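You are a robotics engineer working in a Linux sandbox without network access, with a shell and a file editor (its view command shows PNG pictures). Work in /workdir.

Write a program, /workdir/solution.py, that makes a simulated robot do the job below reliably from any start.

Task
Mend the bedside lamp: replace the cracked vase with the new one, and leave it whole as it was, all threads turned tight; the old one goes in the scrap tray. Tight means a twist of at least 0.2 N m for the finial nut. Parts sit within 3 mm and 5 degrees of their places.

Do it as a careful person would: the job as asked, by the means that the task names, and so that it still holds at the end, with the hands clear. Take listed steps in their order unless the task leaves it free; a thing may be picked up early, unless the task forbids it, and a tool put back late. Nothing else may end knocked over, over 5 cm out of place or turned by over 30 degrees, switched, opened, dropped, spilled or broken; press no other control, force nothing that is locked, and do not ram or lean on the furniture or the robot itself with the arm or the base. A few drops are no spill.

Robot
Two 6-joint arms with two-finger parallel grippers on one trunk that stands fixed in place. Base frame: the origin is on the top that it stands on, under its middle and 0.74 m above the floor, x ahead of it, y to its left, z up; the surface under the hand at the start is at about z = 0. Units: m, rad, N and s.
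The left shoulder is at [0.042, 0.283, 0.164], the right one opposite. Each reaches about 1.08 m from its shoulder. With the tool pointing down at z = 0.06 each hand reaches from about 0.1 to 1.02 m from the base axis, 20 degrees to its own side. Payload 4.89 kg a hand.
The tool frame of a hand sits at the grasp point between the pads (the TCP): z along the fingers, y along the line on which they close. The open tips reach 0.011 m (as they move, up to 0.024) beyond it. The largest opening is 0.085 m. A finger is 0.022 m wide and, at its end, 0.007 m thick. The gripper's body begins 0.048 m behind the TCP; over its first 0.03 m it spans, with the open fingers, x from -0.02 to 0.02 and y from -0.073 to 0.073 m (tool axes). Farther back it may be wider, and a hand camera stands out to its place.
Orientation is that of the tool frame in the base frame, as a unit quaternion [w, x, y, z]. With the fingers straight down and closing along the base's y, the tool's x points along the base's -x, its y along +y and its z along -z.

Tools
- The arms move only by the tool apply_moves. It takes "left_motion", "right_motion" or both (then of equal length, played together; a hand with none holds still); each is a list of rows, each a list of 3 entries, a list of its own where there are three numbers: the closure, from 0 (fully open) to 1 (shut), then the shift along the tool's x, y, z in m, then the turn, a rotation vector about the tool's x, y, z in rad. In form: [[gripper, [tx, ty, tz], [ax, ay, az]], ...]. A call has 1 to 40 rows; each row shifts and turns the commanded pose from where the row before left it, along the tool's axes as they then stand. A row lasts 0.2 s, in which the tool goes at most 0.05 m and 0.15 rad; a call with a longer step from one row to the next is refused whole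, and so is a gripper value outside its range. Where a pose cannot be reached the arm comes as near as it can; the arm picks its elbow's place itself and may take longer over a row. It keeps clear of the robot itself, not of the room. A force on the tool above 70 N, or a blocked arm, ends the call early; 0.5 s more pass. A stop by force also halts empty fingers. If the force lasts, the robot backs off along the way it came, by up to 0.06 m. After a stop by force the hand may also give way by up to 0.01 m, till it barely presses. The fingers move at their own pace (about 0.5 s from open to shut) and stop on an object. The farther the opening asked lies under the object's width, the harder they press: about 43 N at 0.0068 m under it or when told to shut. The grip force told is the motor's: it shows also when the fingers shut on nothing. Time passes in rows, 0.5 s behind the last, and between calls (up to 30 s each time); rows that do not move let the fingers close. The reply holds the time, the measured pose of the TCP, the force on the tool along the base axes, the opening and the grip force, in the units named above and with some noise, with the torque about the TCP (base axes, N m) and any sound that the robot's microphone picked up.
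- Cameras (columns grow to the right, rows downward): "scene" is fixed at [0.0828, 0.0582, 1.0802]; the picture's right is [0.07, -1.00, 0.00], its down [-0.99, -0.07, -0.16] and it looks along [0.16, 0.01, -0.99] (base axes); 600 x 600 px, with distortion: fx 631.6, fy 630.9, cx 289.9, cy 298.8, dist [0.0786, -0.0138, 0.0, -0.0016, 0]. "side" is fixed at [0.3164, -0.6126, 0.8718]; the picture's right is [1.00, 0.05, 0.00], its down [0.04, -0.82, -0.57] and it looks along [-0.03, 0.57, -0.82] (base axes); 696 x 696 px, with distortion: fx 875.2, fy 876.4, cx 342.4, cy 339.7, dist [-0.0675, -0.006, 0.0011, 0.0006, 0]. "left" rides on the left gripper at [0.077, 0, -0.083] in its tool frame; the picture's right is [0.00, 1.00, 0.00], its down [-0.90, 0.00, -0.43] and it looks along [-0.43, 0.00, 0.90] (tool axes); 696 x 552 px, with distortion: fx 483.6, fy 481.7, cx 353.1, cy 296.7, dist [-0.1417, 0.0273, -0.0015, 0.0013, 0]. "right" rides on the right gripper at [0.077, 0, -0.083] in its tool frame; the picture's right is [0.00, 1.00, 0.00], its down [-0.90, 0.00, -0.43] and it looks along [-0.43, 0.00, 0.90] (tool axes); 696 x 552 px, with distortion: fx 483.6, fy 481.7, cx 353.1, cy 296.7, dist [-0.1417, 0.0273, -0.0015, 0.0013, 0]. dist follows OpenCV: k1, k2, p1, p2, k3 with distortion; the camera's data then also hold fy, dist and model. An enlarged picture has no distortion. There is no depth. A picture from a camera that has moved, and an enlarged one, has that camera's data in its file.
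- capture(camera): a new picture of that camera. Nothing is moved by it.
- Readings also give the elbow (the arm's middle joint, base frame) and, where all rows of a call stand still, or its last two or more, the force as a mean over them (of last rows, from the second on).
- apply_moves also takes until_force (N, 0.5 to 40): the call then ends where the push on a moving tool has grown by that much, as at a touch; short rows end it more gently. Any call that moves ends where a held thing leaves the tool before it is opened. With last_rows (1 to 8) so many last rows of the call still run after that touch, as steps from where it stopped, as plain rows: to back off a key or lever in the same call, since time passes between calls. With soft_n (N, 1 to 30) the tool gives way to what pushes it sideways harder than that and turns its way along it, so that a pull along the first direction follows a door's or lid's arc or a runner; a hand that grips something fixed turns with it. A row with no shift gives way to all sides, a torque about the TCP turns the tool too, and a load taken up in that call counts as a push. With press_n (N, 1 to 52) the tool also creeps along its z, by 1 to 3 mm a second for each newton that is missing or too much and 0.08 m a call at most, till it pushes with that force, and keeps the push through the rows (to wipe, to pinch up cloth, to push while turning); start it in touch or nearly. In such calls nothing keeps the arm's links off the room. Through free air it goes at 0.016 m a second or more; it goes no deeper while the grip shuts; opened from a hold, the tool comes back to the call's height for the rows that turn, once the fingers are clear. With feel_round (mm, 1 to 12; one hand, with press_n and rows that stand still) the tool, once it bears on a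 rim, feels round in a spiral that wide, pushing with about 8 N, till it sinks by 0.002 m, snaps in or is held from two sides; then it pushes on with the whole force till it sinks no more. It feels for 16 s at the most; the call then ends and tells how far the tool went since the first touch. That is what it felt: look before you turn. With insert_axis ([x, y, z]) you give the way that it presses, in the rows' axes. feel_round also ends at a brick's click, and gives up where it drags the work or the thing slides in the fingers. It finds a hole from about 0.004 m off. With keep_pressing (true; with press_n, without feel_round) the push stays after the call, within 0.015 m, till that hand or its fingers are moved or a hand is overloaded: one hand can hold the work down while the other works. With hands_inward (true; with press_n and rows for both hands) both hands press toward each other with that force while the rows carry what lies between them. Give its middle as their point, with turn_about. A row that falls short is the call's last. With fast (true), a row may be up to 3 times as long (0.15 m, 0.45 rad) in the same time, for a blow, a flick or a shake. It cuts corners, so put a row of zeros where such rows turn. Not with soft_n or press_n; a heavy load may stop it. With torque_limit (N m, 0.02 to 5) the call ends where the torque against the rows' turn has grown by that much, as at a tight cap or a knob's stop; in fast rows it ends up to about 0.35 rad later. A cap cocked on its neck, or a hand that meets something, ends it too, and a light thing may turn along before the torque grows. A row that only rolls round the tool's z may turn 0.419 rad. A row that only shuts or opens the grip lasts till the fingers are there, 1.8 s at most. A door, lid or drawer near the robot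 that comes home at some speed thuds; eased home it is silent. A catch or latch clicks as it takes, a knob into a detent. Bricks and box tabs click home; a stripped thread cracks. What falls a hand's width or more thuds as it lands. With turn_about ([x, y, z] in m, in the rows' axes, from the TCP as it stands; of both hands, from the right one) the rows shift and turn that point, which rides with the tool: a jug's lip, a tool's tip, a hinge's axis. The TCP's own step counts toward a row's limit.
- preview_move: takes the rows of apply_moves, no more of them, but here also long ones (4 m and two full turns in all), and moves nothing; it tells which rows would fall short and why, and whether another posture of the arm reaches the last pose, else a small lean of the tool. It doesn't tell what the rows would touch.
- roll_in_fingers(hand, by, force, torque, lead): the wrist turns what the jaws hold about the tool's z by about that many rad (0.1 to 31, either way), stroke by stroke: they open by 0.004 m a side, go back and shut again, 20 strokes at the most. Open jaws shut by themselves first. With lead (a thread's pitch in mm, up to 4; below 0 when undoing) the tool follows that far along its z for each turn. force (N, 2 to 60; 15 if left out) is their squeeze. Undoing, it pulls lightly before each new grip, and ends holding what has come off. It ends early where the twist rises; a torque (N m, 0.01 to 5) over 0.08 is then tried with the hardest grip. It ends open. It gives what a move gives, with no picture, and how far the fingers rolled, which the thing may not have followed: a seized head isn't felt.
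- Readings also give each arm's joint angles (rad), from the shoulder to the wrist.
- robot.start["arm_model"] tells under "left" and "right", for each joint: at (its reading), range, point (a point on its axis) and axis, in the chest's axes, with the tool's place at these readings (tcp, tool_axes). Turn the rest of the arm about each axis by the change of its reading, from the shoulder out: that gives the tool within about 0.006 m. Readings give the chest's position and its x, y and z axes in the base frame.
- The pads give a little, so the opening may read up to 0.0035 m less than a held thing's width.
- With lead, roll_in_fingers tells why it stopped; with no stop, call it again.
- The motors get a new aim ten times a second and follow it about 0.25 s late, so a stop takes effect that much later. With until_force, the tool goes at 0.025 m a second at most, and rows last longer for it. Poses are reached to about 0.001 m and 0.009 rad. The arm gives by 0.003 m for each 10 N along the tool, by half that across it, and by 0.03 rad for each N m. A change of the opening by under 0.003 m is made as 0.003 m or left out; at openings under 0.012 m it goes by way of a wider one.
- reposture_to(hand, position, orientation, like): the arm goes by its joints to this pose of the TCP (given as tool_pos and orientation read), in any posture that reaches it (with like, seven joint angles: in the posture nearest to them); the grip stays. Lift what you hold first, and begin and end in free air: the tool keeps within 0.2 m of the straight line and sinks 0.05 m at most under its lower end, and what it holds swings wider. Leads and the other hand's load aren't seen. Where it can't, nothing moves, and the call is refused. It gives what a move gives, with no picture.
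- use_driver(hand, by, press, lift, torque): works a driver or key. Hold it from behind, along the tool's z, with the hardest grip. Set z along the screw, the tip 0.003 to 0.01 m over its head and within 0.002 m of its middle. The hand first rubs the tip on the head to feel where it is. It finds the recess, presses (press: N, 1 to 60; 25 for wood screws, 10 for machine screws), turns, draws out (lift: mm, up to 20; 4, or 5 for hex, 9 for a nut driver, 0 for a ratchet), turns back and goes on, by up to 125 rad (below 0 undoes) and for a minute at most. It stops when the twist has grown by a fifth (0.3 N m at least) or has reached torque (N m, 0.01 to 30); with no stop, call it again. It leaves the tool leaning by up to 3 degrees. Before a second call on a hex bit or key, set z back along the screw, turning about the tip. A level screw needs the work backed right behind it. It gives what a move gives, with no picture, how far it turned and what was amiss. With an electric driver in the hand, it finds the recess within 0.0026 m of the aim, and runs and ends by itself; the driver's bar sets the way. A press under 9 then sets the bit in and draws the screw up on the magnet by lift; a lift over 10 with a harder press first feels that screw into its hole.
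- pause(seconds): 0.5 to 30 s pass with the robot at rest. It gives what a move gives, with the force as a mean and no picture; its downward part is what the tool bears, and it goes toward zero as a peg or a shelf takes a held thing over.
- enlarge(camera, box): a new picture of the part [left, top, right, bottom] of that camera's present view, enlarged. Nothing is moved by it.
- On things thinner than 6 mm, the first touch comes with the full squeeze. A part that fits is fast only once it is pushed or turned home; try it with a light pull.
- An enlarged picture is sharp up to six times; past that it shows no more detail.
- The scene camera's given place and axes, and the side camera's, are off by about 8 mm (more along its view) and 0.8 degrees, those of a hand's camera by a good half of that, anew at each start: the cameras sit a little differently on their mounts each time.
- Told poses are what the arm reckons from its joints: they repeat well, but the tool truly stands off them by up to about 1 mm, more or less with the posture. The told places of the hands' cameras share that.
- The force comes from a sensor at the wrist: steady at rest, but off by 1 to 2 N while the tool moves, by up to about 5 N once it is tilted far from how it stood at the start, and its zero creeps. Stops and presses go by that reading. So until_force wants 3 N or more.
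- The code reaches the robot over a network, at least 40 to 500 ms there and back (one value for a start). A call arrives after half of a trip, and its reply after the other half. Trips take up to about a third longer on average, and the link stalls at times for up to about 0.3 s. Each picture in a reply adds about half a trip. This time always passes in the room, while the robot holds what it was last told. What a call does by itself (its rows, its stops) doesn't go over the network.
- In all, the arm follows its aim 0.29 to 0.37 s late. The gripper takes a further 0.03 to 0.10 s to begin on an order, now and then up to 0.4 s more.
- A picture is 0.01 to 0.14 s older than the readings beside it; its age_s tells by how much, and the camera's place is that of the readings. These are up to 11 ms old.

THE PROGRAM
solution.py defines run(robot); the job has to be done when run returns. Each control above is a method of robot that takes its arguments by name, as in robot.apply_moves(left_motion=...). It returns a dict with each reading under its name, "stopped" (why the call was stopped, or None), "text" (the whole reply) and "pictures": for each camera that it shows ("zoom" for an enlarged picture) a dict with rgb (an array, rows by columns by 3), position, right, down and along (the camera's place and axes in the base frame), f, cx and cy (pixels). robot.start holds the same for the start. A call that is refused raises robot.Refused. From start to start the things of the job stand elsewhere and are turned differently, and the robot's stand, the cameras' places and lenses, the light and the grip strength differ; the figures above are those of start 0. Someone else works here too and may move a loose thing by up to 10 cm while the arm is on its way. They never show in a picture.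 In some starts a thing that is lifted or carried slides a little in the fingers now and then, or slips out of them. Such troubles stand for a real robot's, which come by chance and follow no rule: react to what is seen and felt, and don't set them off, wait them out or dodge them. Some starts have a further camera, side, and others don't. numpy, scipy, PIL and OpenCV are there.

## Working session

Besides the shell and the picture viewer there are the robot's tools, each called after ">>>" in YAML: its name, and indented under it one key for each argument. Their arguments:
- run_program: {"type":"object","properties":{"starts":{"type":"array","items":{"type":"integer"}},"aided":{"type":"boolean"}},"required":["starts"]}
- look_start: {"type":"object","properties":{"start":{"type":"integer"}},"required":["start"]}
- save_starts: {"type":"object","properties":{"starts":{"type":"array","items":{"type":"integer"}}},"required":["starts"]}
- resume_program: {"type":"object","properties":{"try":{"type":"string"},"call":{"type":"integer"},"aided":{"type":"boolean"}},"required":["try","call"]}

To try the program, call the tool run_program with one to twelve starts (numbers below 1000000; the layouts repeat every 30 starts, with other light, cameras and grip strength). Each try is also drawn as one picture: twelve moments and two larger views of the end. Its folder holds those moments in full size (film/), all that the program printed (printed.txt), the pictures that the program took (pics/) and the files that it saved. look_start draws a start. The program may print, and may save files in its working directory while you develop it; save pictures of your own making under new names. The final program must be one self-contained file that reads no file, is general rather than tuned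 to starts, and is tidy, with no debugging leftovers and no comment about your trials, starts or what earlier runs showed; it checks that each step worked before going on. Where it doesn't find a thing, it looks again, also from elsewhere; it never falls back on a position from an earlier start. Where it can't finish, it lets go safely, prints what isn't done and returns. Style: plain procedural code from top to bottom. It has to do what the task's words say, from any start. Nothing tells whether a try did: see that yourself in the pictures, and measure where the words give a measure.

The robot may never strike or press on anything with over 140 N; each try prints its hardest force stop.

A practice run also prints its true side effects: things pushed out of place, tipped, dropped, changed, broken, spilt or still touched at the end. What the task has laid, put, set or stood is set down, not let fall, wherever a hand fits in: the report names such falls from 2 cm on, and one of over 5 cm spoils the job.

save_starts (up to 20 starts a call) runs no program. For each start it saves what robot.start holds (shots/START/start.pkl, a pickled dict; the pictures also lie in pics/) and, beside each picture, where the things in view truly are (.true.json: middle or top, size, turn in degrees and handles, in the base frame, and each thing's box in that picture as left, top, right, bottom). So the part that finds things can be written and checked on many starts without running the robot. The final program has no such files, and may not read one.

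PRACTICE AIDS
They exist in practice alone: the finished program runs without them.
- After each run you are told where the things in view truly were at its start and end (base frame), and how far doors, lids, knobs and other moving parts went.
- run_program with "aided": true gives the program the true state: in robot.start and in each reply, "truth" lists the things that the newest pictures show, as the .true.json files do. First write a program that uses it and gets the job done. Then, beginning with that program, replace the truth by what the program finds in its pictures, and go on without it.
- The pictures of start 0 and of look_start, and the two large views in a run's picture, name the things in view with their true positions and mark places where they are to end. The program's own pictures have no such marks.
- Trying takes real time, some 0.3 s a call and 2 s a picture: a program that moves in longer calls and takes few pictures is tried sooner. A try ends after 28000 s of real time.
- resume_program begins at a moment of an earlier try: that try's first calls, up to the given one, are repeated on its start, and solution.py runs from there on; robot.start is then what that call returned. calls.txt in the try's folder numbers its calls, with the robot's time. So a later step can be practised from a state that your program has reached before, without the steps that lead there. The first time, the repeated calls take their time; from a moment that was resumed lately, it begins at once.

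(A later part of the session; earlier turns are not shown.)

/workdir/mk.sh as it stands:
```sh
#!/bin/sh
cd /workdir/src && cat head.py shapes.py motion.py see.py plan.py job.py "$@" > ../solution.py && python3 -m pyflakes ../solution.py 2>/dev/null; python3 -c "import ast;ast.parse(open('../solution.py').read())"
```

```bash
cd /workdir && cat src/see.py src/plan.py
```

```text
# ---------------------------------------------------------------- pictures

def placed(pieces, pose):
    return [piece.reshape(-1, 3) @ pose[1].T + pose[0] for piece in pieces]


def finger_pieces(hand):
    """Convex pieces that enclose the fingers and their links."""
    half = now.reading[hand + "_grip_width"] / 2
    tip = 0.0255 - 7 * half * half
    sections = [(0.012, half - 0.001, half + 0.012, tip), (0.012, half - 0.001, half + 0.012, tip - 0.04),
                (0.02, 0.01, 0.075, -0.05)]
    corners = [[(x, y, z) for x in (-wide, wide) for y in (inner, outer)] for wide, inner, outer, z in sections]
    pieces = [np.array(corners[k:k + 2]) * (1, side, 1) for k in (0, 1) for side in (-1, 1)]
    return placed(pieces, tool_frame(hand))


def as_view(picture, hand):
    """A picture as colour ratios against the table's green, which shadows and the camera's cast leave alone."""
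    logs = np.log(cv2.GaussianBlur(picture["rgb"].astype(np.float32), (0, 0), 0.8) + 6)
    colour = np.dstack([logs[..., 0] - logs[..., 1], logs[..., 2] - logs[..., 1], logs[..., 1]])
    ratios = colour[::4, ::4, :2].reshape(-1, 2)
    green = now.green.get(hand, np.array([-0.2, -0.17]))
    for radius in (0.07, 0.07) if hand in now.green else (0.17, 0.12, 0.07):
        near = np.linalg.norm(ratios - green, axis=1) < radius
        if near.mean() > 0.1:
            green = np.median(ratios[near], axis=0)
    now.green.setdefault(hand, green)
    colour[..., :2] -= green
    axes = Rotation.from_matrix(np.c_[picture["right"], picture["down"], picture["along"]]).as_matrix()
    return SimpleNamespace(colour=colour, focal=(picture["f"], picture["fy"]), middle=(picture["cx"], picture["cy"]),
                           dist=picture["dist"], hand=hand, told=(picture["position"], axes), fingers=finger_pieces(hand))


def look(hand):
    return as_view(now.robot.capture(camera=hand)["pictures"][hand], hand)


def camera_frame(view):
    mount = now.mount[view.hand]
    return chained(view.told, (mount[:3], rot(mount[3:])))


def rays(view, points):
    """Points in the camera's undistorted image coordinates."""
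    position, axes = camera_frame(view)
    local = (points - position) @ axes
    return (local[..., :2] / np.maximum(local[..., 2:], 0.005)).astype(np.float32)


def pixels(view, points):
    x, y = np.moveaxis(np.clip(rays(view, points), -1.3, 1.3), -1, 0)
    k1, k2, p1, p2, k3 = view.dist
    r2 = x * x + y * y
    scale = 1 + r2 * (k1 + r2 * (k2 + r2 * k3))
    u = x * scale + 2 * p1 * x * y + p2 * (r2 + 2 * x * x)
    v = y * scale + p1 * (r2 + 2 * y * y) + 2 * p2 * x * y
    return view.focal[0] * u + view.middle[0], view.focal[1] * v + view.middle[1]


def covered(view, points, pieces):
    """Which points lie within the outline of one of the convex pieces."""
    flat = rays(view, points)
    result = np.zeros(flat.shape[:-1], bool)
    for piece in pieces:
        hull = cv2.convexHull(rays(view, piece))[:, 0]
        near = ((flat > hull.min(0)) & (flat < hull.max(0))).all(-1) & ~result
        inward = (np.roll(hull, -1, 0) - hull)[:, ::-1] * (-1, 1)
        result[near] = (flat[near] @ inward.T > (inward * hull).sum(1)).all(-1)
    return result


def colours(view, points, covers=()):
    """The colours at a two-dimensional array of points, and which of the points the camera has in sight."""
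    u, v = pixels(view, points)
    height, width = view.colour.shape[:2]
    shown = (u > 1) & (u < width - 2) & (v > 1) & (v < height - 2)
    shown[shown] = ~covered(view, points[shown], [*view.fingers, *covers])
    return cv2.remap(view.colour, u.astype(np.float32), v.astype(np.float32), cv2.INTER_LINEAR), shown


def likeness(colour, material):
    """How much colours look like a material, from 0 to 1."""
    red, blue = colour[..., 0], colour[..., 1]
    if material == "table":
        return ramp(np.hypot(red, blue), 0.17, 0.09)
    if material == "teal":
        return ramp(blue - red, 0.15, 0.35) * ramp(red, 0.0, -0.15)
    if material == "brass":
        return ramp(red - blue, 0.5, 0.8) * ramp(blue, -0.1, -0.3)
    if material == "tan":
        return ramp(red, 0.25, 0.38) * ramp(red - blue, 0.25, 0.4)
    return ramp(red + blue, 0.12, 0.24) * ramp(np.abs(red - blue), 0.4, 0.25)


# ---------------------------------------------------------------- fitting shapes to pictures

def outline(view, pieces):
    """Points along the outlines of the convex pieces as this camera sees them, with their outward normals."""
    eye = camera_frame(view)[0]
    points, normals = [], []
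    for piece in pieces:
        corners = piece[cv2.convexHull(rays(view, piece), returnPoints=False)[:, 0]]
        sides = np.roll(corners, -1, 0) - corners
        lengths = np.linalg.norm(np.cross(sides, unit(corners - eye)), axis=1) + 1e-9
        ends = np.cumsum(lengths)
        places = np.linspace(0, ends[-1], int(250 * np.sqrt(ends[-1])), endpoint=False)
        side = np.searchsorted(ends, places)
        points.append(corners[side] + sides[side] * (1 - (ends[side] - places) / lengths[side])[:, None])
        normals.append(unit(np.cross(sides[side], points[-1] - eye)))
    return np.vstack(points), np.vstack(normals)


def edges(view, points, normals, reach, covers):
    """How far out along each normal the picture's edge lies, how much to trust that, and whether it is in sight."""
    reach = np.maximum(reach, 0.01 * np.linalg.norm(points - camera_frame(view)[0], axis=1))
    offsets = np.linspace(-1.25, 1.25, 41)
    colour, shown = colours(view, points[:, None] + (normals * reach[:, None])[:, None] * offsets[:, None], covers)
    sums = np.cumsum(np.dstack([colour * [1, 1, 0.3], likeness(colour, "table"), shown]), axis=1)
    means = (sums[:, 4:] - sums[:, :-4]) / 4
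    inside, outside, middles = means[:, :-5], means[:, 5:], offsets[5:-4]
    step = np.linalg.norm((outside - inside)[..., :3], axis=2) * (np.minimum(inside, outside)[..., 4] > 0.9)
    best = np.argmax(np.sqrt(step) * (1.5 + outside[..., 3] - inside[..., 3]) * (1 - 0.4 * middles ** 2), axis=1)
    rows = np.arange(len(points))
    around = np.clip(best[:, None] + np.arange(-3, 4), 1, len(middles) - 2)
    best = around[rows, np.argmax(step[rows[:, None], around], axis=1)]
    before, peak, after = (step[rows, best + k] for k in (-1, 0, 1))
    shift = np.clip((after - before) / (2 * np.maximum(2 * peak - before - after, 1e-6)), -1, 1)
    sighted = shown[:, 16:25].all(1)
    return (middles[best] + shift * 0.0625) * reach, ramp(peak, 0.04, 0.16) * sighted, sighted


def fit(pieces, pose, views, spread, reaches, covers=(), calibrate=False, basis=np.eye(3)):
    """Shifts and turns a shape till its outline lies on the pictures' edges.

    The spread tells how free each of its six motions is, along and about the basis. With calibrate, the camera's mount
    is solved for as well. Gives the pose and the share of the outline in sight that found its edge."""
    spread = np.r_[spread, [0.006 * calibrate] * 3, [0.012 * calibrate] * 3]
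    moved = np.zeros(12)
    for reach in reaches:
        found = []
        for view in views:
            eye, axes = camera_frame(view)
            points, normals = outline(view, placed(pieces, pose))
            slopes = np.c_[normals @ basis, np.cross(points - pose[0], normals) @ basis,
                           -normals @ axes, np.cross(normals, points - eye) @ axes]
            found.append((slopes * spread, *edges(view, points, normals, reach, covers)))
        slopes, gaps, trust, sighted = (np.concatenate(part) for part in zip(*found))
        step = np.zeros(12)
        for scale in reach * np.array([1.0, 0.7, 0.5, 0.35, 0.25, 0.25]):
            weights = trust / (1 + ((gaps - slopes @ step) / scale) ** 2) ** 2 / (3 * scale) ** 2
            step = np.linalg.solve(slopes.T * weights @ slopes + np.eye(12), slopes.T @ (weights * gaps) - moved)
        match = trust[np.abs(gaps - slopes @ step) < 0.6 * reach].sum() / max(sighted.sum(), 30)
        moved += step
        step *= spread
        pose = pose[0] + basis @ step[:3], rot(basis @ step[3:6]) @ pose[1]
        now.mount[views[0].hand] += step[6:]
    return pose, match


def evidence(name, pose, views, covers=()):
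    """How well the colours inside and outside its outline bear out that the thing is there, up to 1."""
    gains = []
    for view in views:
        points, normals = outline(view, placed(SHAPES[name][:1], pose))
        depths = np.array([-0.007, -0.0035, 0.0035, 0.007])
        colour, shown = colours(view, points[:, None] + normals[:, None] * depths[:, None], covers)
        own = likeness(colour, MATERIAL[name]) - likeness(colour, "table")
        gains += list((own @ -np.sign(depths) / 4)[shown.all(1)])
    return sum(gains) / max(len(gains), 30)


# ---------------------------------------------------------------- finding things

def cells(height):
    xs, ys = np.arange(-0.2, 0.9, CELL), np.arange(-0.9, 0.9, CELL)
    return np.stack(np.meshgrid(xs, ys, [height], indexing="ij"), -1)[:, :, 0]


def chart_table(views):
    """Adds to the chart where bare table is to be seen, and how far the table reaches."""
    bare = now.bare > 0
    for view in views:
        colour, shown = colours(view, cells(0))
        bare |= shown & (likeness(colour, "table") > 0.5)
    bare = cv2.morphologyEx(cv2.medianBlur(bare.astype(np.uint8), 5), cv2.MORPH_OPEN, np.ones((5, 5), np.uint8))
    _, labels, stats, _ = cv2.connectedComponentsWithStats(bare)
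    if len(stats) > 1:
        now.bare = (labels == 1 + np.argmax(stats[1:, cv2.CC_STAT_AREA])).astype(np.uint8)
        now.table = cv2.fillConvexPoly(0 * now.bare, cv2.convexHull(cv2.findNonZero(now.bare)), 1)
        now.wall = cells(0)[now.bare > 0, 0].max()


def resting(name, place, yaw=0.0, lean=0.0):
    """The pose of a thing that rests on the table with its middle over the place, leaning toward the yaw."""
    axes = rot(yaw * UP) @ rot([0, lean, 0])
    points = np.vstack(placed(SHAPES[name], (np.zeros(3), axes)))
    middle = (points.max(0) + points.min(0)) / 2
    return np.array([place[0] - middle[0], place[1] - middle[1], -points[:, 2].min() * (lean > 0)]), axes


def likely_places(name, views, height, yaws, covers, count):
    """Places and yaws where a patch of the thing's size and colour lies at this height with table round it."""
    grid = cells(height)
    own, table, seen = np.zeros((3, *grid.shape[:2]), np.float32)
    for view in views:
        colour, shown = colours(view, grid, covers)
        shown &= now.table > 0
        own += shown * likeness(colour, MATERIAL[name])
        table += shown * likeness(colour, "table")
        seen += shown
    patch, scores = SHAPES[name][0].reshape(-1, 3), []
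    if name == "leaflet":
        patch = np.minimum(patch, (-0.06, 1, 1))  # Only its front edge lies on the table in every picture.
    for yaw in yaws:
        corners = (patch @ rot(yaw * UP).T)[:, 1::-1] / CELL
        half = int(np.abs(corners).max()) + 8
        whole = cv2.fillConvexPoly(np.zeros((2 * half + 1,) * 2), cv2.convexHull((corners + half).round().astype(np.int32)), 1)
        inner, ring = cv2.erode(whole, np.ones((3, 3))), cv2.dilate(whole, np.ones((13, 13))) - cv2.dilate(whole, np.ones((3, 3)))
        means = [cv2.filter2D(values / np.maximum(seen, 1), -1, part / part.sum())
                 / np.maximum(cv2.filter2D(np.minimum(seen, 1), -1, part / part.sum()), 0.85)
                 for values, part in ((own, inner), (table, inner), (table, ring))]
        scores.append(means[0] * (0.3 + means[2]) * (1 - means[1]))
    scores, found = np.array(scores), []
    while len(found) < count and scores.max() > 0.1:
        k, i, j = np.unravel_index(np.argmax(scores), scores.shape)
        found.append((grid[i, j], yaws[k]))
        scores[:, np.linalg.norm(grid - grid[i, j], axis=2) < half * CELL] = 0
    return found


def pieces_of(names):
    return [piece for name in names for piece in placed(SHAPES[name], now.things[name])]


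def centre(name):
    points = np.vstack(pieces_of([name]))
    return (points.max(0) + points.min(0)) / 2


def upright(pose):
    return pose[1][2, 2] > 0.99


def covers_of(name, view):
    """The pieces of other things that may stand between this camera and a thing on the table."""
    eye = camera_frame(view)[0]
    others = [other for other in now.things if other != name and (other != "tray" or name not in SEAT)]
    pieces = pieces_of(others)
    if name not in now.things:
        return pieces
    distance = np.linalg.norm(centre(name) - eye)
    return [piece for piece in pieces if np.linalg.norm(piece.mean(0) - eye) < distance]


def refit(name, pose, views, covers, reaches=(0.008, 0.005, 0.003, 0.002, 0.0015)):
    """Fits a thing that rests on something level. Gives its pose and how well the pictures bear it out."""
    turning = 0.0 if name in SEAT and upright(pose) else 0.3
    pose, match = fit(SHAPES[name], pose, views, [0.03, 0.03, 0, 0, 0, turning], reaches, covers)
    return pose, 0.7 * evidence(name, pose, views, covers) + 0.3 * match


def recognise(name, views, leans=(0.0,), bottom=0.0):
    """The pose at which the pictures show the thing, or None."""
    covers = pieces_of(other for other in now.things if other != name and (other, name) != ("tray", "old vase"))
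    yaws = {"tray": np.arange(-1.6, 1.6, 0.1), "leaflet": np.arange(-0.7, 0.7, 0.05)}.get(name, [0.0])
    height = bottom + (0.0 if name == "leaflet" else 0.4 * SHAPES[name][0][-1, 0, 2])
    best, best_score = None, 0.45 if LEANS.get(name) else 0.35
    for place, facing in likely_places(name, views, height, yaws, covers, 3):
        for lean in leans:
            for yaw in np.arange(12) * np.pi / 6 if 0 < lean < 3 else [facing]:
                origin, axes = resting(name, place, yaw, lean)
                pose, score = refit(name, (origin + bottom * UP, axes), views, covers, (0.016, 0.01, 0.006, 0.003))
                if score - 0.03 * (lean > 0) > best_score:
                    best, best_score = pose, score - 0.03 * (lean > 0)
    return best


def with_spokes(pose, view):
    """The shade's pose, turned by the least that puts its x axis on one of its three spokes."""
    turns = np.radians(np.arange(-60, 60, 0.5))
    spokes = heading(turns[:, None] + np.arange(3) * 2 * np.pi / 3)[:, :, None] * np.linspace(0.018, 0.04, 12)[:, None]
    colour, shown = colours(view, (spokes.reshape(len(turns), -1, 3) + 0.082 * UP) @ pose[1].T + pose[0])
    brass = (likeness(colour, "brass") * shown).sum(1)
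    return pose[0], pose[1] @ rot(turns[np.argmax(np.convolve(np.tile(brass, 3), np.hanning(15), "same")[240:480])] * UP)


# ---------------------------------------------------------------- room for the arm

def shoulder(hand):
    return np.add(now.robot.start["arm_model"][hand]["point"][0], now.robot.start["chest position"])


def bearing(hand, wrist):
    """The direction of the arm's upright plane, which lies beside the wrist."""
    x, y, _ = np.moveaxis(wrist - shoulder(hand), -1, 0)
    return np.arctan2(y, x) - SIDE[hand] * np.arcsin(0.134 / np.maximum(np.hypot(x, y), 0.135))


def surface(pieces, pose):
    rings = [np.linspace(a, b, int(np.abs(a - b).max() / 0.008) + 2) for piece in pieces for a, b in zip(piece, piece[1:])]
    return np.vstack(placed(rings, pose))


def obstacles(without=()):
    points = [surface(SHAPES[name], pose) for name, pose in now.things.items() if name not in without]
    points += [surface([lathe((55, 0), (55, 30), (35, 40), (35, 700))], (np.zeros(3), np.eye(3)))]
    points += [surface([lathe((75, 0), (75, 240))], (shoulder(hand) * (1, 1, 0), np.eye(3))) for hand in SIDE]
    return cKDTree(np.vstack(points))


def arm_spheres(hand, poses, opening):
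    """Spheres round the hand, wrist and forearm at each pose, and how much room the arm leaves itself there."""
    position, axes = frame(poses)
    fingers = [(x, side * (opening / 2 + 0.004), z, 0.006) for side in (-1, 1) for x in (-0.006, 0.006) for z in (-0.015, 0.0, 0.012)]
    balls = np.vstack([fingers, HAND])
    own = position[:, None] + balls[:, :3] @ axes.transpose(0, 2, 1)
    wrist = position - 0.242 * axes[..., 2]
    plane = bearing(hand, wrist)
    beside = SIDE[hand] * np.cross(UP, heading(plane))
    knuckle = wrist - 0.1 * SIDE[hand] * unit(np.cross(axes[..., 2], beside))
    span = knuckle - 0.134 * beside - shoulder(hand)
    length = np.linalg.norm(span, axis=1, keepdims=True)
    along = (0.425 ** 2 - 0.392 ** 2 + length ** 2) / (2 * length)
    elbow = shoulder(hand) + (along * span + np.sqrt(np.maximum(0.425 ** 2 - along ** 2, 0)) * SIDE[hand] * np.cross(span, beside)) / length
    links = [np.linspace(shoulder(hand) + span, elbow, 8, axis=1)[:, :6], np.linspace(knuckle - 0.15 * beside, knuckle, 3, axis=1), wrist[:, None]]
    centres, radii = np.concatenate([own, *links], axis=1), np.r_[balls[:, 3], [0.05] * 6, [0.062] * 4]
    upper_arm = np.linspace(shoulder(hand), elbow, 9, axis=1) + 0.137 * beside[:, None]
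    near = np.r_[:len(balls), -2, -1]
    fold = (np.linalg.norm(centres[:, near, None] - upper_arm[:, None], axis=3) - radii[near, None] - 0.075).min((1, 2))
    usable = (length[:, 0] < 0.8) & (np.abs(poses[:, 3] - plane) < 2.92)
    return centres, radii, np.where(usable, fold, -1.0)


def clearances(hand, poses, cloud, opening, loaded=False):
    """The least distance at each pose from the arm, and what it holds, to the table, the wall and the things."""
    centres, radii, fold = arm_spheres(hand, poses, opening)
    if loaded:
        load = np.vstack(placed([piece[:, ::4] for piece in SHAPES[now.held]], now.hold))
        position, axes = frame(poses)
        centres = np.concatenate([centres, position[:, None] + load @ axes.transpose(0, 2, 1)], axis=1)
        radii = np.r_[radii, np.full(len(load), 0.008)]
    gaps = [centres[..., 2] + 0.012 * (radii < 0.007), now.wall - centres[..., 0], cloud.query(centres, distance_upper_bound=0.1)[0]]
    return np.minimum((np.min(gaps, axis=0) - radii).min(1), np.where(fold > 0, 1.0, fold))


def waypoints(hand, ends):
    """The two ends of a move, and poses between them at several heights, nearer to the shoulder and farther from it."""
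    return np.array([*ends] + [shifted(at_height(pose, height), away * unit((pose[:3] - shoulder(hand)) * (1, 1, 0)))
                               for pose in np.linspace(*ends, 5) for away in (0.0, 0.1, -0.1, 0.22)
                               for height in (*ends[:, 2], 0.13, 0.2, 0.28, 0.36, 0.44)])


def too_near(hand, poses, cloud, ends):
    """Which poses leave too little room. Close to the ends of a move, little more is asked than those leave."""
    room = clearances(hand, np.vstack([ends, poses]), cloud, now.reading[hand + "_grip_width"], bool(now.held))
    needed = room[:2] - 0.003 + 0.08 * np.linalg.norm(poses[:, None, :3] - ends[:, :3], axis=2)
    return room[2:] < np.minimum(needed.min(1), 0.025)


def route(hand, goal, then=()):
    """The shortest clear path to the goal, from which the arm can also go on through the further poses, or None."""
    ends, cloud = np.array([where(hand), goal]), obstacles([now.held])
    nodes = waypoints(hand, ends)
    nodes = nodes[~too_near(hand, nodes, cloud, ends)]
    lengths = np.linalg.norm((nodes[:, None] - nodes) * (1, 1, 1, 0.06, 0.15), axis=2) + 0.02
    checked, previews = np.zeros(lengths.shape, bool), 0
    for _ in range(300):
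        onward, chain = dijkstra(lengths, indices=1, return_predecessors=True)[1], [0]
        if onward[0] < 0 or previews == 4:
            break
        while chain[-1] != 1:
            chain.append(onward[chain[-1]])
        for a, b in zip(chain, chain[1:]):
            if not checked[a, b] and too_near(hand, in_steps(nodes[[a, b]], 0.015, 0.08), cloud, ends).any():
                lengths[b, a] = 0
                break
            checked[a, b] = True
        else:
            if reachable(hand, [*nodes[chain[1:]], *then]):
                return list(nodes[chain[1:]])
            previews += 1
            tried = in_steps(nodes[chain], 0.015, 0.08)
            lengths[1, 0] = lengths[2 + np.flatnonzero(cKDTree(tried[:, :3]).query(nodes[2:, :3])[0] < 0.05 * previews)] = 0
    return None


def follow(hand, path):
    return move(hand, path, 0.025 if now.held else 0.04)


def travel(hand, goal, then=()):
    path = route(hand, goal, then)
    return path is not None and follow(hand, path)


def grip_hold(grip):
    """The pose in the tool's axes of an upright part in this grip."""
    tilt, height, x, z, _ = grip
    axes = attitude(np.float64(0), np.float64(tilt)).T
    return np.array([x, 0, z]) - height * axes[:, 2], axes


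def righting_tilt(axes):
    """The hand's tilt at which a part with these axes in the tool's stands upright."""
    return np.arctan2(-axes[0, 2], -axes[2, 2])


def holding_pose(hold, point, azimuth):
    """The hand's pose that stands a part held in this way upright on the point."""
    tilt = righting_tilt(hold[1])
    return np.r_[point - attitude(np.float64(azimuth), tilt) @ hold[0], azimuth, tilt]


def standing_hold():
    """The held part's foothold in the tool's axes, once it is upright or as near to that as the hand can lean."""
    axes = attitude(np.float64(0), np.clip(righting_tilt(now.hold[1]), *TILTS))
    points = np.vstack(placed(SHAPES[now.held], chained((np.zeros(3), axes), now.hold)))
    return np.r_[(points.max(0) + points.min(0))[:2] / 2, points[:, 2].min()] @ axes, axes.T


def ranked(hand, poses, opening, rise, without):
    """Those of the poses that leave room to come in along the fingers and to go straight up, the best first."""
    cloud, choices = obstacles(without), []
    for pose in poses:
        path = in_steps([backed(pose, STANDOFF + 0.02), pose, shifted(pose, rise * UP)], 0.02, 1)
        room = clearances(hand, path, cloud, opening).min()
        if room > 0.003:
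            natural = bearing(hand, pose[:3]) + 0.3 * SIDE[hand]
            fold = arm_spheres(hand, path, opening)[2].min()
            choices.append((abs(pose[3] - natural) + 0.5 * abs(pose[4]) - 60 * min(room, 0.025) - 15 * min(fold, 0.09), pose))
    return [pose for _, pose in sorted(choices, key=lambda choice: choice[0])]


def stances(hand, hold, point, opening, rise, without, azimuths=None):
    if azimuths is None:
        azimuths = bearing(hand, point) + np.arange(-2.6, 2.7, 0.2)
    return ranked(hand, [holding_pose(hold, point, azimuth) for azimuth in azimuths], opening, rise, without)


def loose_stances(hand, name):
    """Poses with the fingers across a part, however it lies; those from which the hand can right it come first."""
    origin, axes = now.things[name]
    point = origin + max(GRIPS[name][1], SHAPES[name][-1][-1, 0, 2] - 0.045) * axes[:, 2]
    plane, poses = bearing(hand, point), []
    azimuths = np.arange(12) * np.pi / 6 if abs(axes[2, 2]) > 0.99 else np.arctan2(axes[1, 2], axes[0, 2]) + np.array([0, np.pi])
    for azimuth in plane + wrap(azimuths - plane):
        for tilt in np.array([-1.1, -0.9, -0.6, -0.3, 0.0, 0.25, 0.45]):
            pose = backed(np.r_[point, azimuth, tilt], 0.01)
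            poses.append(at_height(pose, max(pose[2], 0.0025 + 0.0225 * np.cos(tilt) + 0.011 * abs(np.sin(tilt)))))
    poses = ranked(hand, poses, GRIPS[name][4], LIFT, [name])
    tilts = np.array([righting_tilt(frame(pose)[1].T @ axes) for pose in poses])
    shortfalls = np.round(np.abs(tilts - np.clip(tilts, *TILTS)) / 0.3)
    return [poses[k] for k in np.argsort(shortfalls, kind="stable")]


def lamp_parts():
    return ["foot", *now.stack]


def seat(name):
    return now.things["foot"][0] + SEAT[name] * UP


def keep_lanes():
    """Notes the room that the hand will need at the rod, the tray and the new vase, so that nothing is put there."""
    grip, lanes = GRIPS["new vase"], []
    for point, without in ((seat("old vase"), []), (now.things["tray"][0], ["tray"]), (now.things["new vase"][0], ["new vase"])):
        for pose in stances("right", grip_hold(grip), point, grip[4], 0.2, lamp_parts() + without)[:1]:
            centres, radii, _ = arm_spheres("right", np.linspace(backed(pose, STANDOFF), pose, 4), grip[4])
            lanes.append(np.c_[centres.reshape(-1, 3), np.tile(radii, 4)])
    now.lanes = np.vstack(lanes)


def free_places(name):
    """Places on the bare table for a part, the best first: with room round it, out of the lanes, near the lamp."""
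    points = np.vstack(placed(SHAPES[name], (np.zeros(3), np.eye(3))))
    radius, height = points[:, 0].max(), points[:, 2].max()
    places = cells(0)[::5, ::5].reshape(-1, 3)
    bare, inland = (CELL * cv2.distanceTransform(area, cv2.DIST_L2, 5)[::5, ::5].ravel() - radius for area in (now.bare, now.table))
    gap = cKDTree(obstacles([name]).data[::3, :2]).query(places[:, :2], distance_upper_bound=0.3)[0] - radius
    lanes = now.lanes[now.lanes[:, 2] - now.lanes[:, 3] < height + 0.015]
    aside = (np.linalg.norm(places[:, None, :2] - lanes[:, :2], axis=2) - lanes[:, 3]).min(1, initial=1.0) - radius
    reach = np.linalg.norm(places - shoulder("right") * (1, 1, 0), axis=1)
    cost = (np.linalg.norm(places - now.things["foot"][0], axis=1) + 1.5 * np.abs(reach - np.clip(reach, 0.42, 0.62))
            - 4 * np.minimum(gap, 0.08) - 3 * np.minimum(inland, 0.1) - 20 * np.minimum(aside, 0.02))
    usable = (bare > 0.01) & (inland > 0.03) & (gap > 0.025) & (reach > 0.33)
    return places[usable][np.argsort(cost[usable])]
```

```bash
cd /workdir && cat src/debug.py src/drop.py off.py ed.py sm.py && ./mk.sh debug.py && wc solution.py
```

```text
# ================= development only
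import pickle,functools,time as _time,traceback
_TN={'finial':'finial nut','shade':'pleated bedside shade','diffuser':'opal diffuser','cap':'brass vase cap','old vase':'cracked vase','new vase':'new vase','foot':'weighted lamp foot','tray':'old scrap','leaflet':'leaflet'}
_HT={'finial':.030,'shade':.096,'diffuser':.070,'cap':.014,'old vase':.085,'new vase':.085,'foot':.219,'leaflet':.265}
_T={}; _D=SimpleNamespace(depth=0,n=0,f=None,ev=[])
def _log(s): _D.f.write('%6.1f %s%s\n'%(now.reading['time'],' '*_D.depth,s)); _D.f.flush()
def _fmt(a):
    if isinstance(a,SimpleNamespace): return 'view%d'%getattr(a,'n',0)
    if isinstance(a,np.ndarray): return str(np.round(a,4).tolist()) if a.size<7 else ('ax%s'%np.round(a[:,2],2).tolist() if a.shape==(3,3) else '..')
    if isinstance(a,(list,tuple)): return '('+','.join(map(_fmt,a[:3]))+(',..%d'%len(a) if len(a)>3 else '')+')'
    if isinstance(a,float): return '%.3f'%a
    return getattr(a,'__name__',str(a))
def _upd(r):
    for t in r.get('truth') or []:
        for k,v in _TN.items():
            if t['name']==v:
                old=_T.get(k); _T[k]=t; c='top' if k=='tray' else 'centre'
                if old and k!=now.held and np.linalg.norm(np.array(old[c])-t[c])>0.004: _log('!! MOVED %s %s -> %s tilt %s'%(k,old[c],t[c],t.get('tilt'))); _D.ev+=['moved:%s@%d'%(k,now.reading['time'])]*(sum(e.startswith('moved:'+k) for e in _D.ev)<2)
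def _err(n,pose):
    if n not in _T or n=='tray': return ''
    return ' err %s tilt %s'%(np.round((pose[0]+pose[1][:,2]*_HT[n]/2-_T[n]['centre'])*1000,1).tolist(),_T[n].get('tilt'))
def _wrap(name):
    g=globals(); f=g[name]
    @functools.wraps(f)
    def w(*a,**k):
        big=name in('bring','survey','locate','take_from_rod','take_from_table','set_aside','thread','screw_on','scrap','pick_out_finial','restage','call_in_left','find_lamp_again','give_up_hold','unscrew','tighten','calibrate_on_lamp')
        if big: _log('> %s %s'%(name,' '.join(map(_fmt,a))))
        if name in('pick_out_finial','restage','give_up_hold','call_in_left','find_lamp_again'): _D.ev.append('%s:%s@%d'%(name,now.held or a[1:2],now.reading['time']))
        _D.depth+=big; hold=getattr(now,'hold',None)
        try: r=f(*a,**k)
        finally: _D.depth-=big
        x=''
        if name in('seen_in_place',) and a[0] in now.things: x=_err(a[0],now.things[a[0]])
        if name in('locate','inspect'): x=_err(a[1],now.things[a[1]])
        if name=='still_held' and now.held:
            x=_err(now.held,held_pose(a[0]))
            if now.hold is not hold: x+=' SLID %s'%np.round((now.hold[0]-hold[0])*1000,1); _D.ev.append('slid:%s@%d'%(now.held,now.reading['time']))
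        if name=='calibrate_on_lamp': x=' mount %s lamp %s'%(np.round(now.mount['right']*1000,1),now.things.get('foot',[0])[0])
        if name=='route': _log('route %s -> %s'%(_fmt(a[1]),r and [round(float(p[2]),2) for p in r]))
        elif name=='reachable':
            if not r: _log('UNREACHABLE %s'%_fmt(a[1][-1]))
        elif not big or r not in(None,True) or x: _log('%s %s -> %s%s'%(name,' '.join(_fmt(v) for v in a[:2] if not big),_fmt(r),x))
        if name=='tighten': _D.ev.append('T%.2f'%now.reading['right_wrist_torque'][2])
        if name in('thread','screw_on','scrap','set_aside','seen_in_place','on_rod') and not r: _D.ev.append('%s-no:%s@%d'%(name,a[0],now.reading['time']))
        if name=='lower' and r and abs(a[1]-.014)<1e-6: _D.ev.append('peck:'+now.held[:3])
        return r
    g[name]=w
for _n in 'bring survey locate take_from_rod take_from_table set_aside thread screw_on scrap pick_out_finial restage call_in_left find_lamp_again inspect give_up_hold unscrew tighten calibrate_on_lamp recognise seen_in_place on_rod still_held route reachable lower on_thread'.split(): _wrap(_n)
_refit=refit; _evidence=evidence
def refit(name,pose,views,covers,*a):
    r=_refit(name,pose,views,covers,*a)
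    if not a: _log('  refit %s score %.2f moved %.1f'%(name,r[1],np.linalg.norm(r[0][0]-pose[0])*1000))
    return r
_on_rod=on_rod
def on_rod(name,view,*a):
    found,m=fit(SHAPES[name],(seat(name),np.eye(3)),[view],[0.001,0.001,0.01,0,0,0],(0.006,0.004,0.002)); _log('  rod %s ev %.2f match %.2f dz %.1f'%(name,evidence(name,found,[view]),m,(found[0][2]-SEAT[name])*1000))
    return _on_rod(name,view,*a)
class _Robot:
    def __init__(s,r): s.r=r; s.start=r.start; s.Refused=r.Refused
    def __getattr__(s,n):
        def call(**k):
            r=getattr(s.r,n)(**k); _D.calls+=1
            if n=='apply_moves':
                h='right' if 'right_motion' in k else 'left'; now.reading=r
                ex=[l[:130] for l in r['text'].split('\n') if not l.startswith(('left_','right_','chest','time','right joints','left joints','head pan')) and 'changed by as much' not in l]
                _log('  #%d %s %s F%s T%s w%.4f %s'%(_D.calls,h[0],_fmt(where(h)),r[h+'_force'],r[h+'_wrist_torque'][2],r[h+'_grip_width'],('STOP[%s] '%r['stopped'][:70] if r['stopped'] else '')+' '.join(l for l in ex if not l.startswith('stopped'))))
                if 'heard' in r['text']: _D.ev.append('heard:%s@%d'%(r['text'].split('heard:')[1].split('\n')[0].strip(),r['time']))
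                if _D.state: pickle.dump({k:v for k,v in vars(now).items() if k not in('robot','reading','bare','table')},open('state%04d.pkl'%_D.calls,'wb'))
            _upd(r)
            if n=='capture':
                cam=k['camera']; _D.n+=1; p=dict(r['pictures'][cam]); p['rgb']=cv2.imencode('.png',p['rgb'][:,:,::-1])[1]
                pickle.dump((p,dict({k:v for k,v in now.reading.items() if k not in('pictures','text','truth')},state={k:v for k,v in vars(now).items() if k not in('robot','reading','bare','table')},call=_D.calls),dict(_T)),open('s%03d_%s_.pkl'%(_D.n,cam),'wb'))
            return r
        return call
_look=look
def look(hand):
    v=_look(hand); v.n=_D.n; _log('  view%d #%d'%(v.n,_D.calls)); return v
_run=run
def run(robot):
    _D.f=open('log.txt','w'); _D.calls=0; _D.state=False; _D.ev=[]; now.held=None; now.reading=robot.start; _upd(robot.start); t=_time.process_time()
    try: _run(_Robot(robot))
    except Exception: print(traceback.format_exc()[-700:])
    if hasattr(now,'bare'): pickle.dump((now.bare,now.table),open('table.pkl','wb'))
    print('cpu %d'%(_time.process_time()-t),' '.join(_D.ev)[:400])

# ================= development only: provoked drops
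_play=play; _close=close_on; _X=SimpleNamespace(n={},gone=0,plan=None)
def close_on(hand,name,pose):
    _X.n[name]=_X.n.get(name,0)+1; _X.gone=0; _X.from_=now.things[name][0]; return _close(hand,name,pose)
def play(hand,rows,**o):
    if _X.plan is None:
        p=now.robot.start['truth']; key=[round(t['centre'][0],3) for t in p if t['name']=='new vase']
        _X.plan=PLAN.get(key[0],()) if key else ()
    if now.held and _X.plan and _X.plan[:2]==(now.held,_X.n[now.held]) and not o and now.grip[hand]==1.0:
        pose=tool_frame(hand); h=held_pose(hand)[0]; last=0
        for k,r in enumerate(rows):
            pose=chained(pose,(np.array(r[1]),rot(r[2]))); d=chained(pose,now.hold)[0]-_X.from_
            if (np.linalg.norm(d) if _X.plan[2]>0 else np.linalg.norm(d[:2]))>abs(_X.plan[2]):
                g=closure(now.reading[hand+'_grip_width']+0.012); _X.plan=()
                rest=(rows[k:]+[[1,STILL,STILL]]*4)
                _play(hand,rows[:k]+[[g,*r[1:]] for r in rest[:2]]+[[1.0,STILL,STILL]]*3); _D.ev.append('DROP:%s@%d'%(now.held,now.reading['time'])); _log('!! DROP')
                now.reading['stopped']='the held thing left the tool'; return False
    return _play(hand,rows,**o)
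import pickle,glob,sys,cv2,numpy as np,time
from sm import load,sheet
from dev import draw as _d, HT, tbase
exec(''.join(open('src/%s.py'%n).read() for n in('head','shapes','motion','see','plan','job')))
def reachable(hand,path): return True
I=np.eye(3); np.set_printoptions(precision=3,suppress=True,linewidth=160)
def at(run,k):
    f=glob.glob('runs/%s/s%03d_*.pkl'%(run,k))[0]; p,r,T=load(f); vars(now).update(r['state']); now.reading=r
    now.robot=SimpleNamespace(start=pickle.load(open('shots/%d/start.pkl'%(int(run.split('start')[1])%30),'rb')))
    try: now.bare,now.table=pickle.load(open('runs/%s/table.pkl'%run,'rb'))
    except Exception: pass
    v=as_view(p,'left' if '_left_' in f else 'right'); v.rgb=p['rgb']; v.T=T; return v
def draw(v,items,z=1,crop=0):
    im=cv2.resize(v.rgb,None,fx=z,fy=z,interpolation=cv2.INTER_CUBIC)
    for n,pose in items:
        P,N=outline(v,placed(SHAPES[n],pose))
        for a,b in zip(*pixels(v,P)): cv2.circle(im,(int(((a+.5)*z-.5)*16),int(((b+.5)*z-.5)*16)),20,(255,0,0),-1,cv2.LINE_AA,4)
    if crop:
        u,w=pixels(v,P); x0,x1,y0,y1=[int(max(0,a*z)) for a in (u.min()-crop,u.max()+crop,w.min()-crop,w.max()+crop)]; im=im[y0:y1,x0:x1]
    return im
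def sub(f,a,b,c=1):
    s=open(f).read(); assert s.count(a)>=1,(f,a); open(f,'w').write(s.replace(a,b) if c==0 else s.replace(a,b,c))
def fn(f,name,new):
    """replace a whole top-level function"""
    import re
    s=open(f).read(); m=re.search(r'^def %s\(.*?(?=^\S|\Z)'%name,s,re.S|re.M) 
    m=re.compile(r'^def %s\(.*?\n(?=\n\n\S|\Z)'%name,re.S|re.M).search(s); assert m,(f,name)
    open(f,'w').write(s[:m.start()]+(new.strip('\n')+'\n' if new else '')+s[m.end()+(0 if new else 2):])
import cv2,numpy as np,sys,glob,pickle
def load(f):
    p,r,T=pickle.load(open(f,'rb')); p=dict(p); p['rgb']=cv2.imdecode(p['rgb'],1)[:,:,::-1].copy(); return p,r,T
def sheet(ims,c=3,W=640,H=508,out='/workdir/v/a.png'):
    o=[]
    for n,im in ims:
        s=min(W/im.shape[1],H/im.shape[0]); im=cv2.resize(im,None,fx=s,fy=s,interpolation=cv2.INTER_AREA if s<1 else cv2.INTER_CUBIC)
        t=np.zeros((H,W,3),np.uint8); t[:im.shape[0],:im.shape[1]]=im[:H,:W,::-1]; cv2.putText(t,n,(5,16),0,0.5,(0,255,255),1); o.append(t)
    while len(o)%c: o.append(o[0]*0)
    cv2.imwrite(out,np.vstack([np.hstack(o[i:i+c]) for i in range(0,len(o),c)]))
if __name__=='__main__':
    fs=[f for a in sys.argv[1:] for f in sorted(glob.glob(a))]
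    n=len(fs); c=2 if n<=4 else 3 if n<=9 else 4
    sheet([(f[5:-4],load(f)[0]['rgb']) for f in fs],c,*((640,508) if n<=9 else (480,381)))
 1408  7993 66831 solution.py
```

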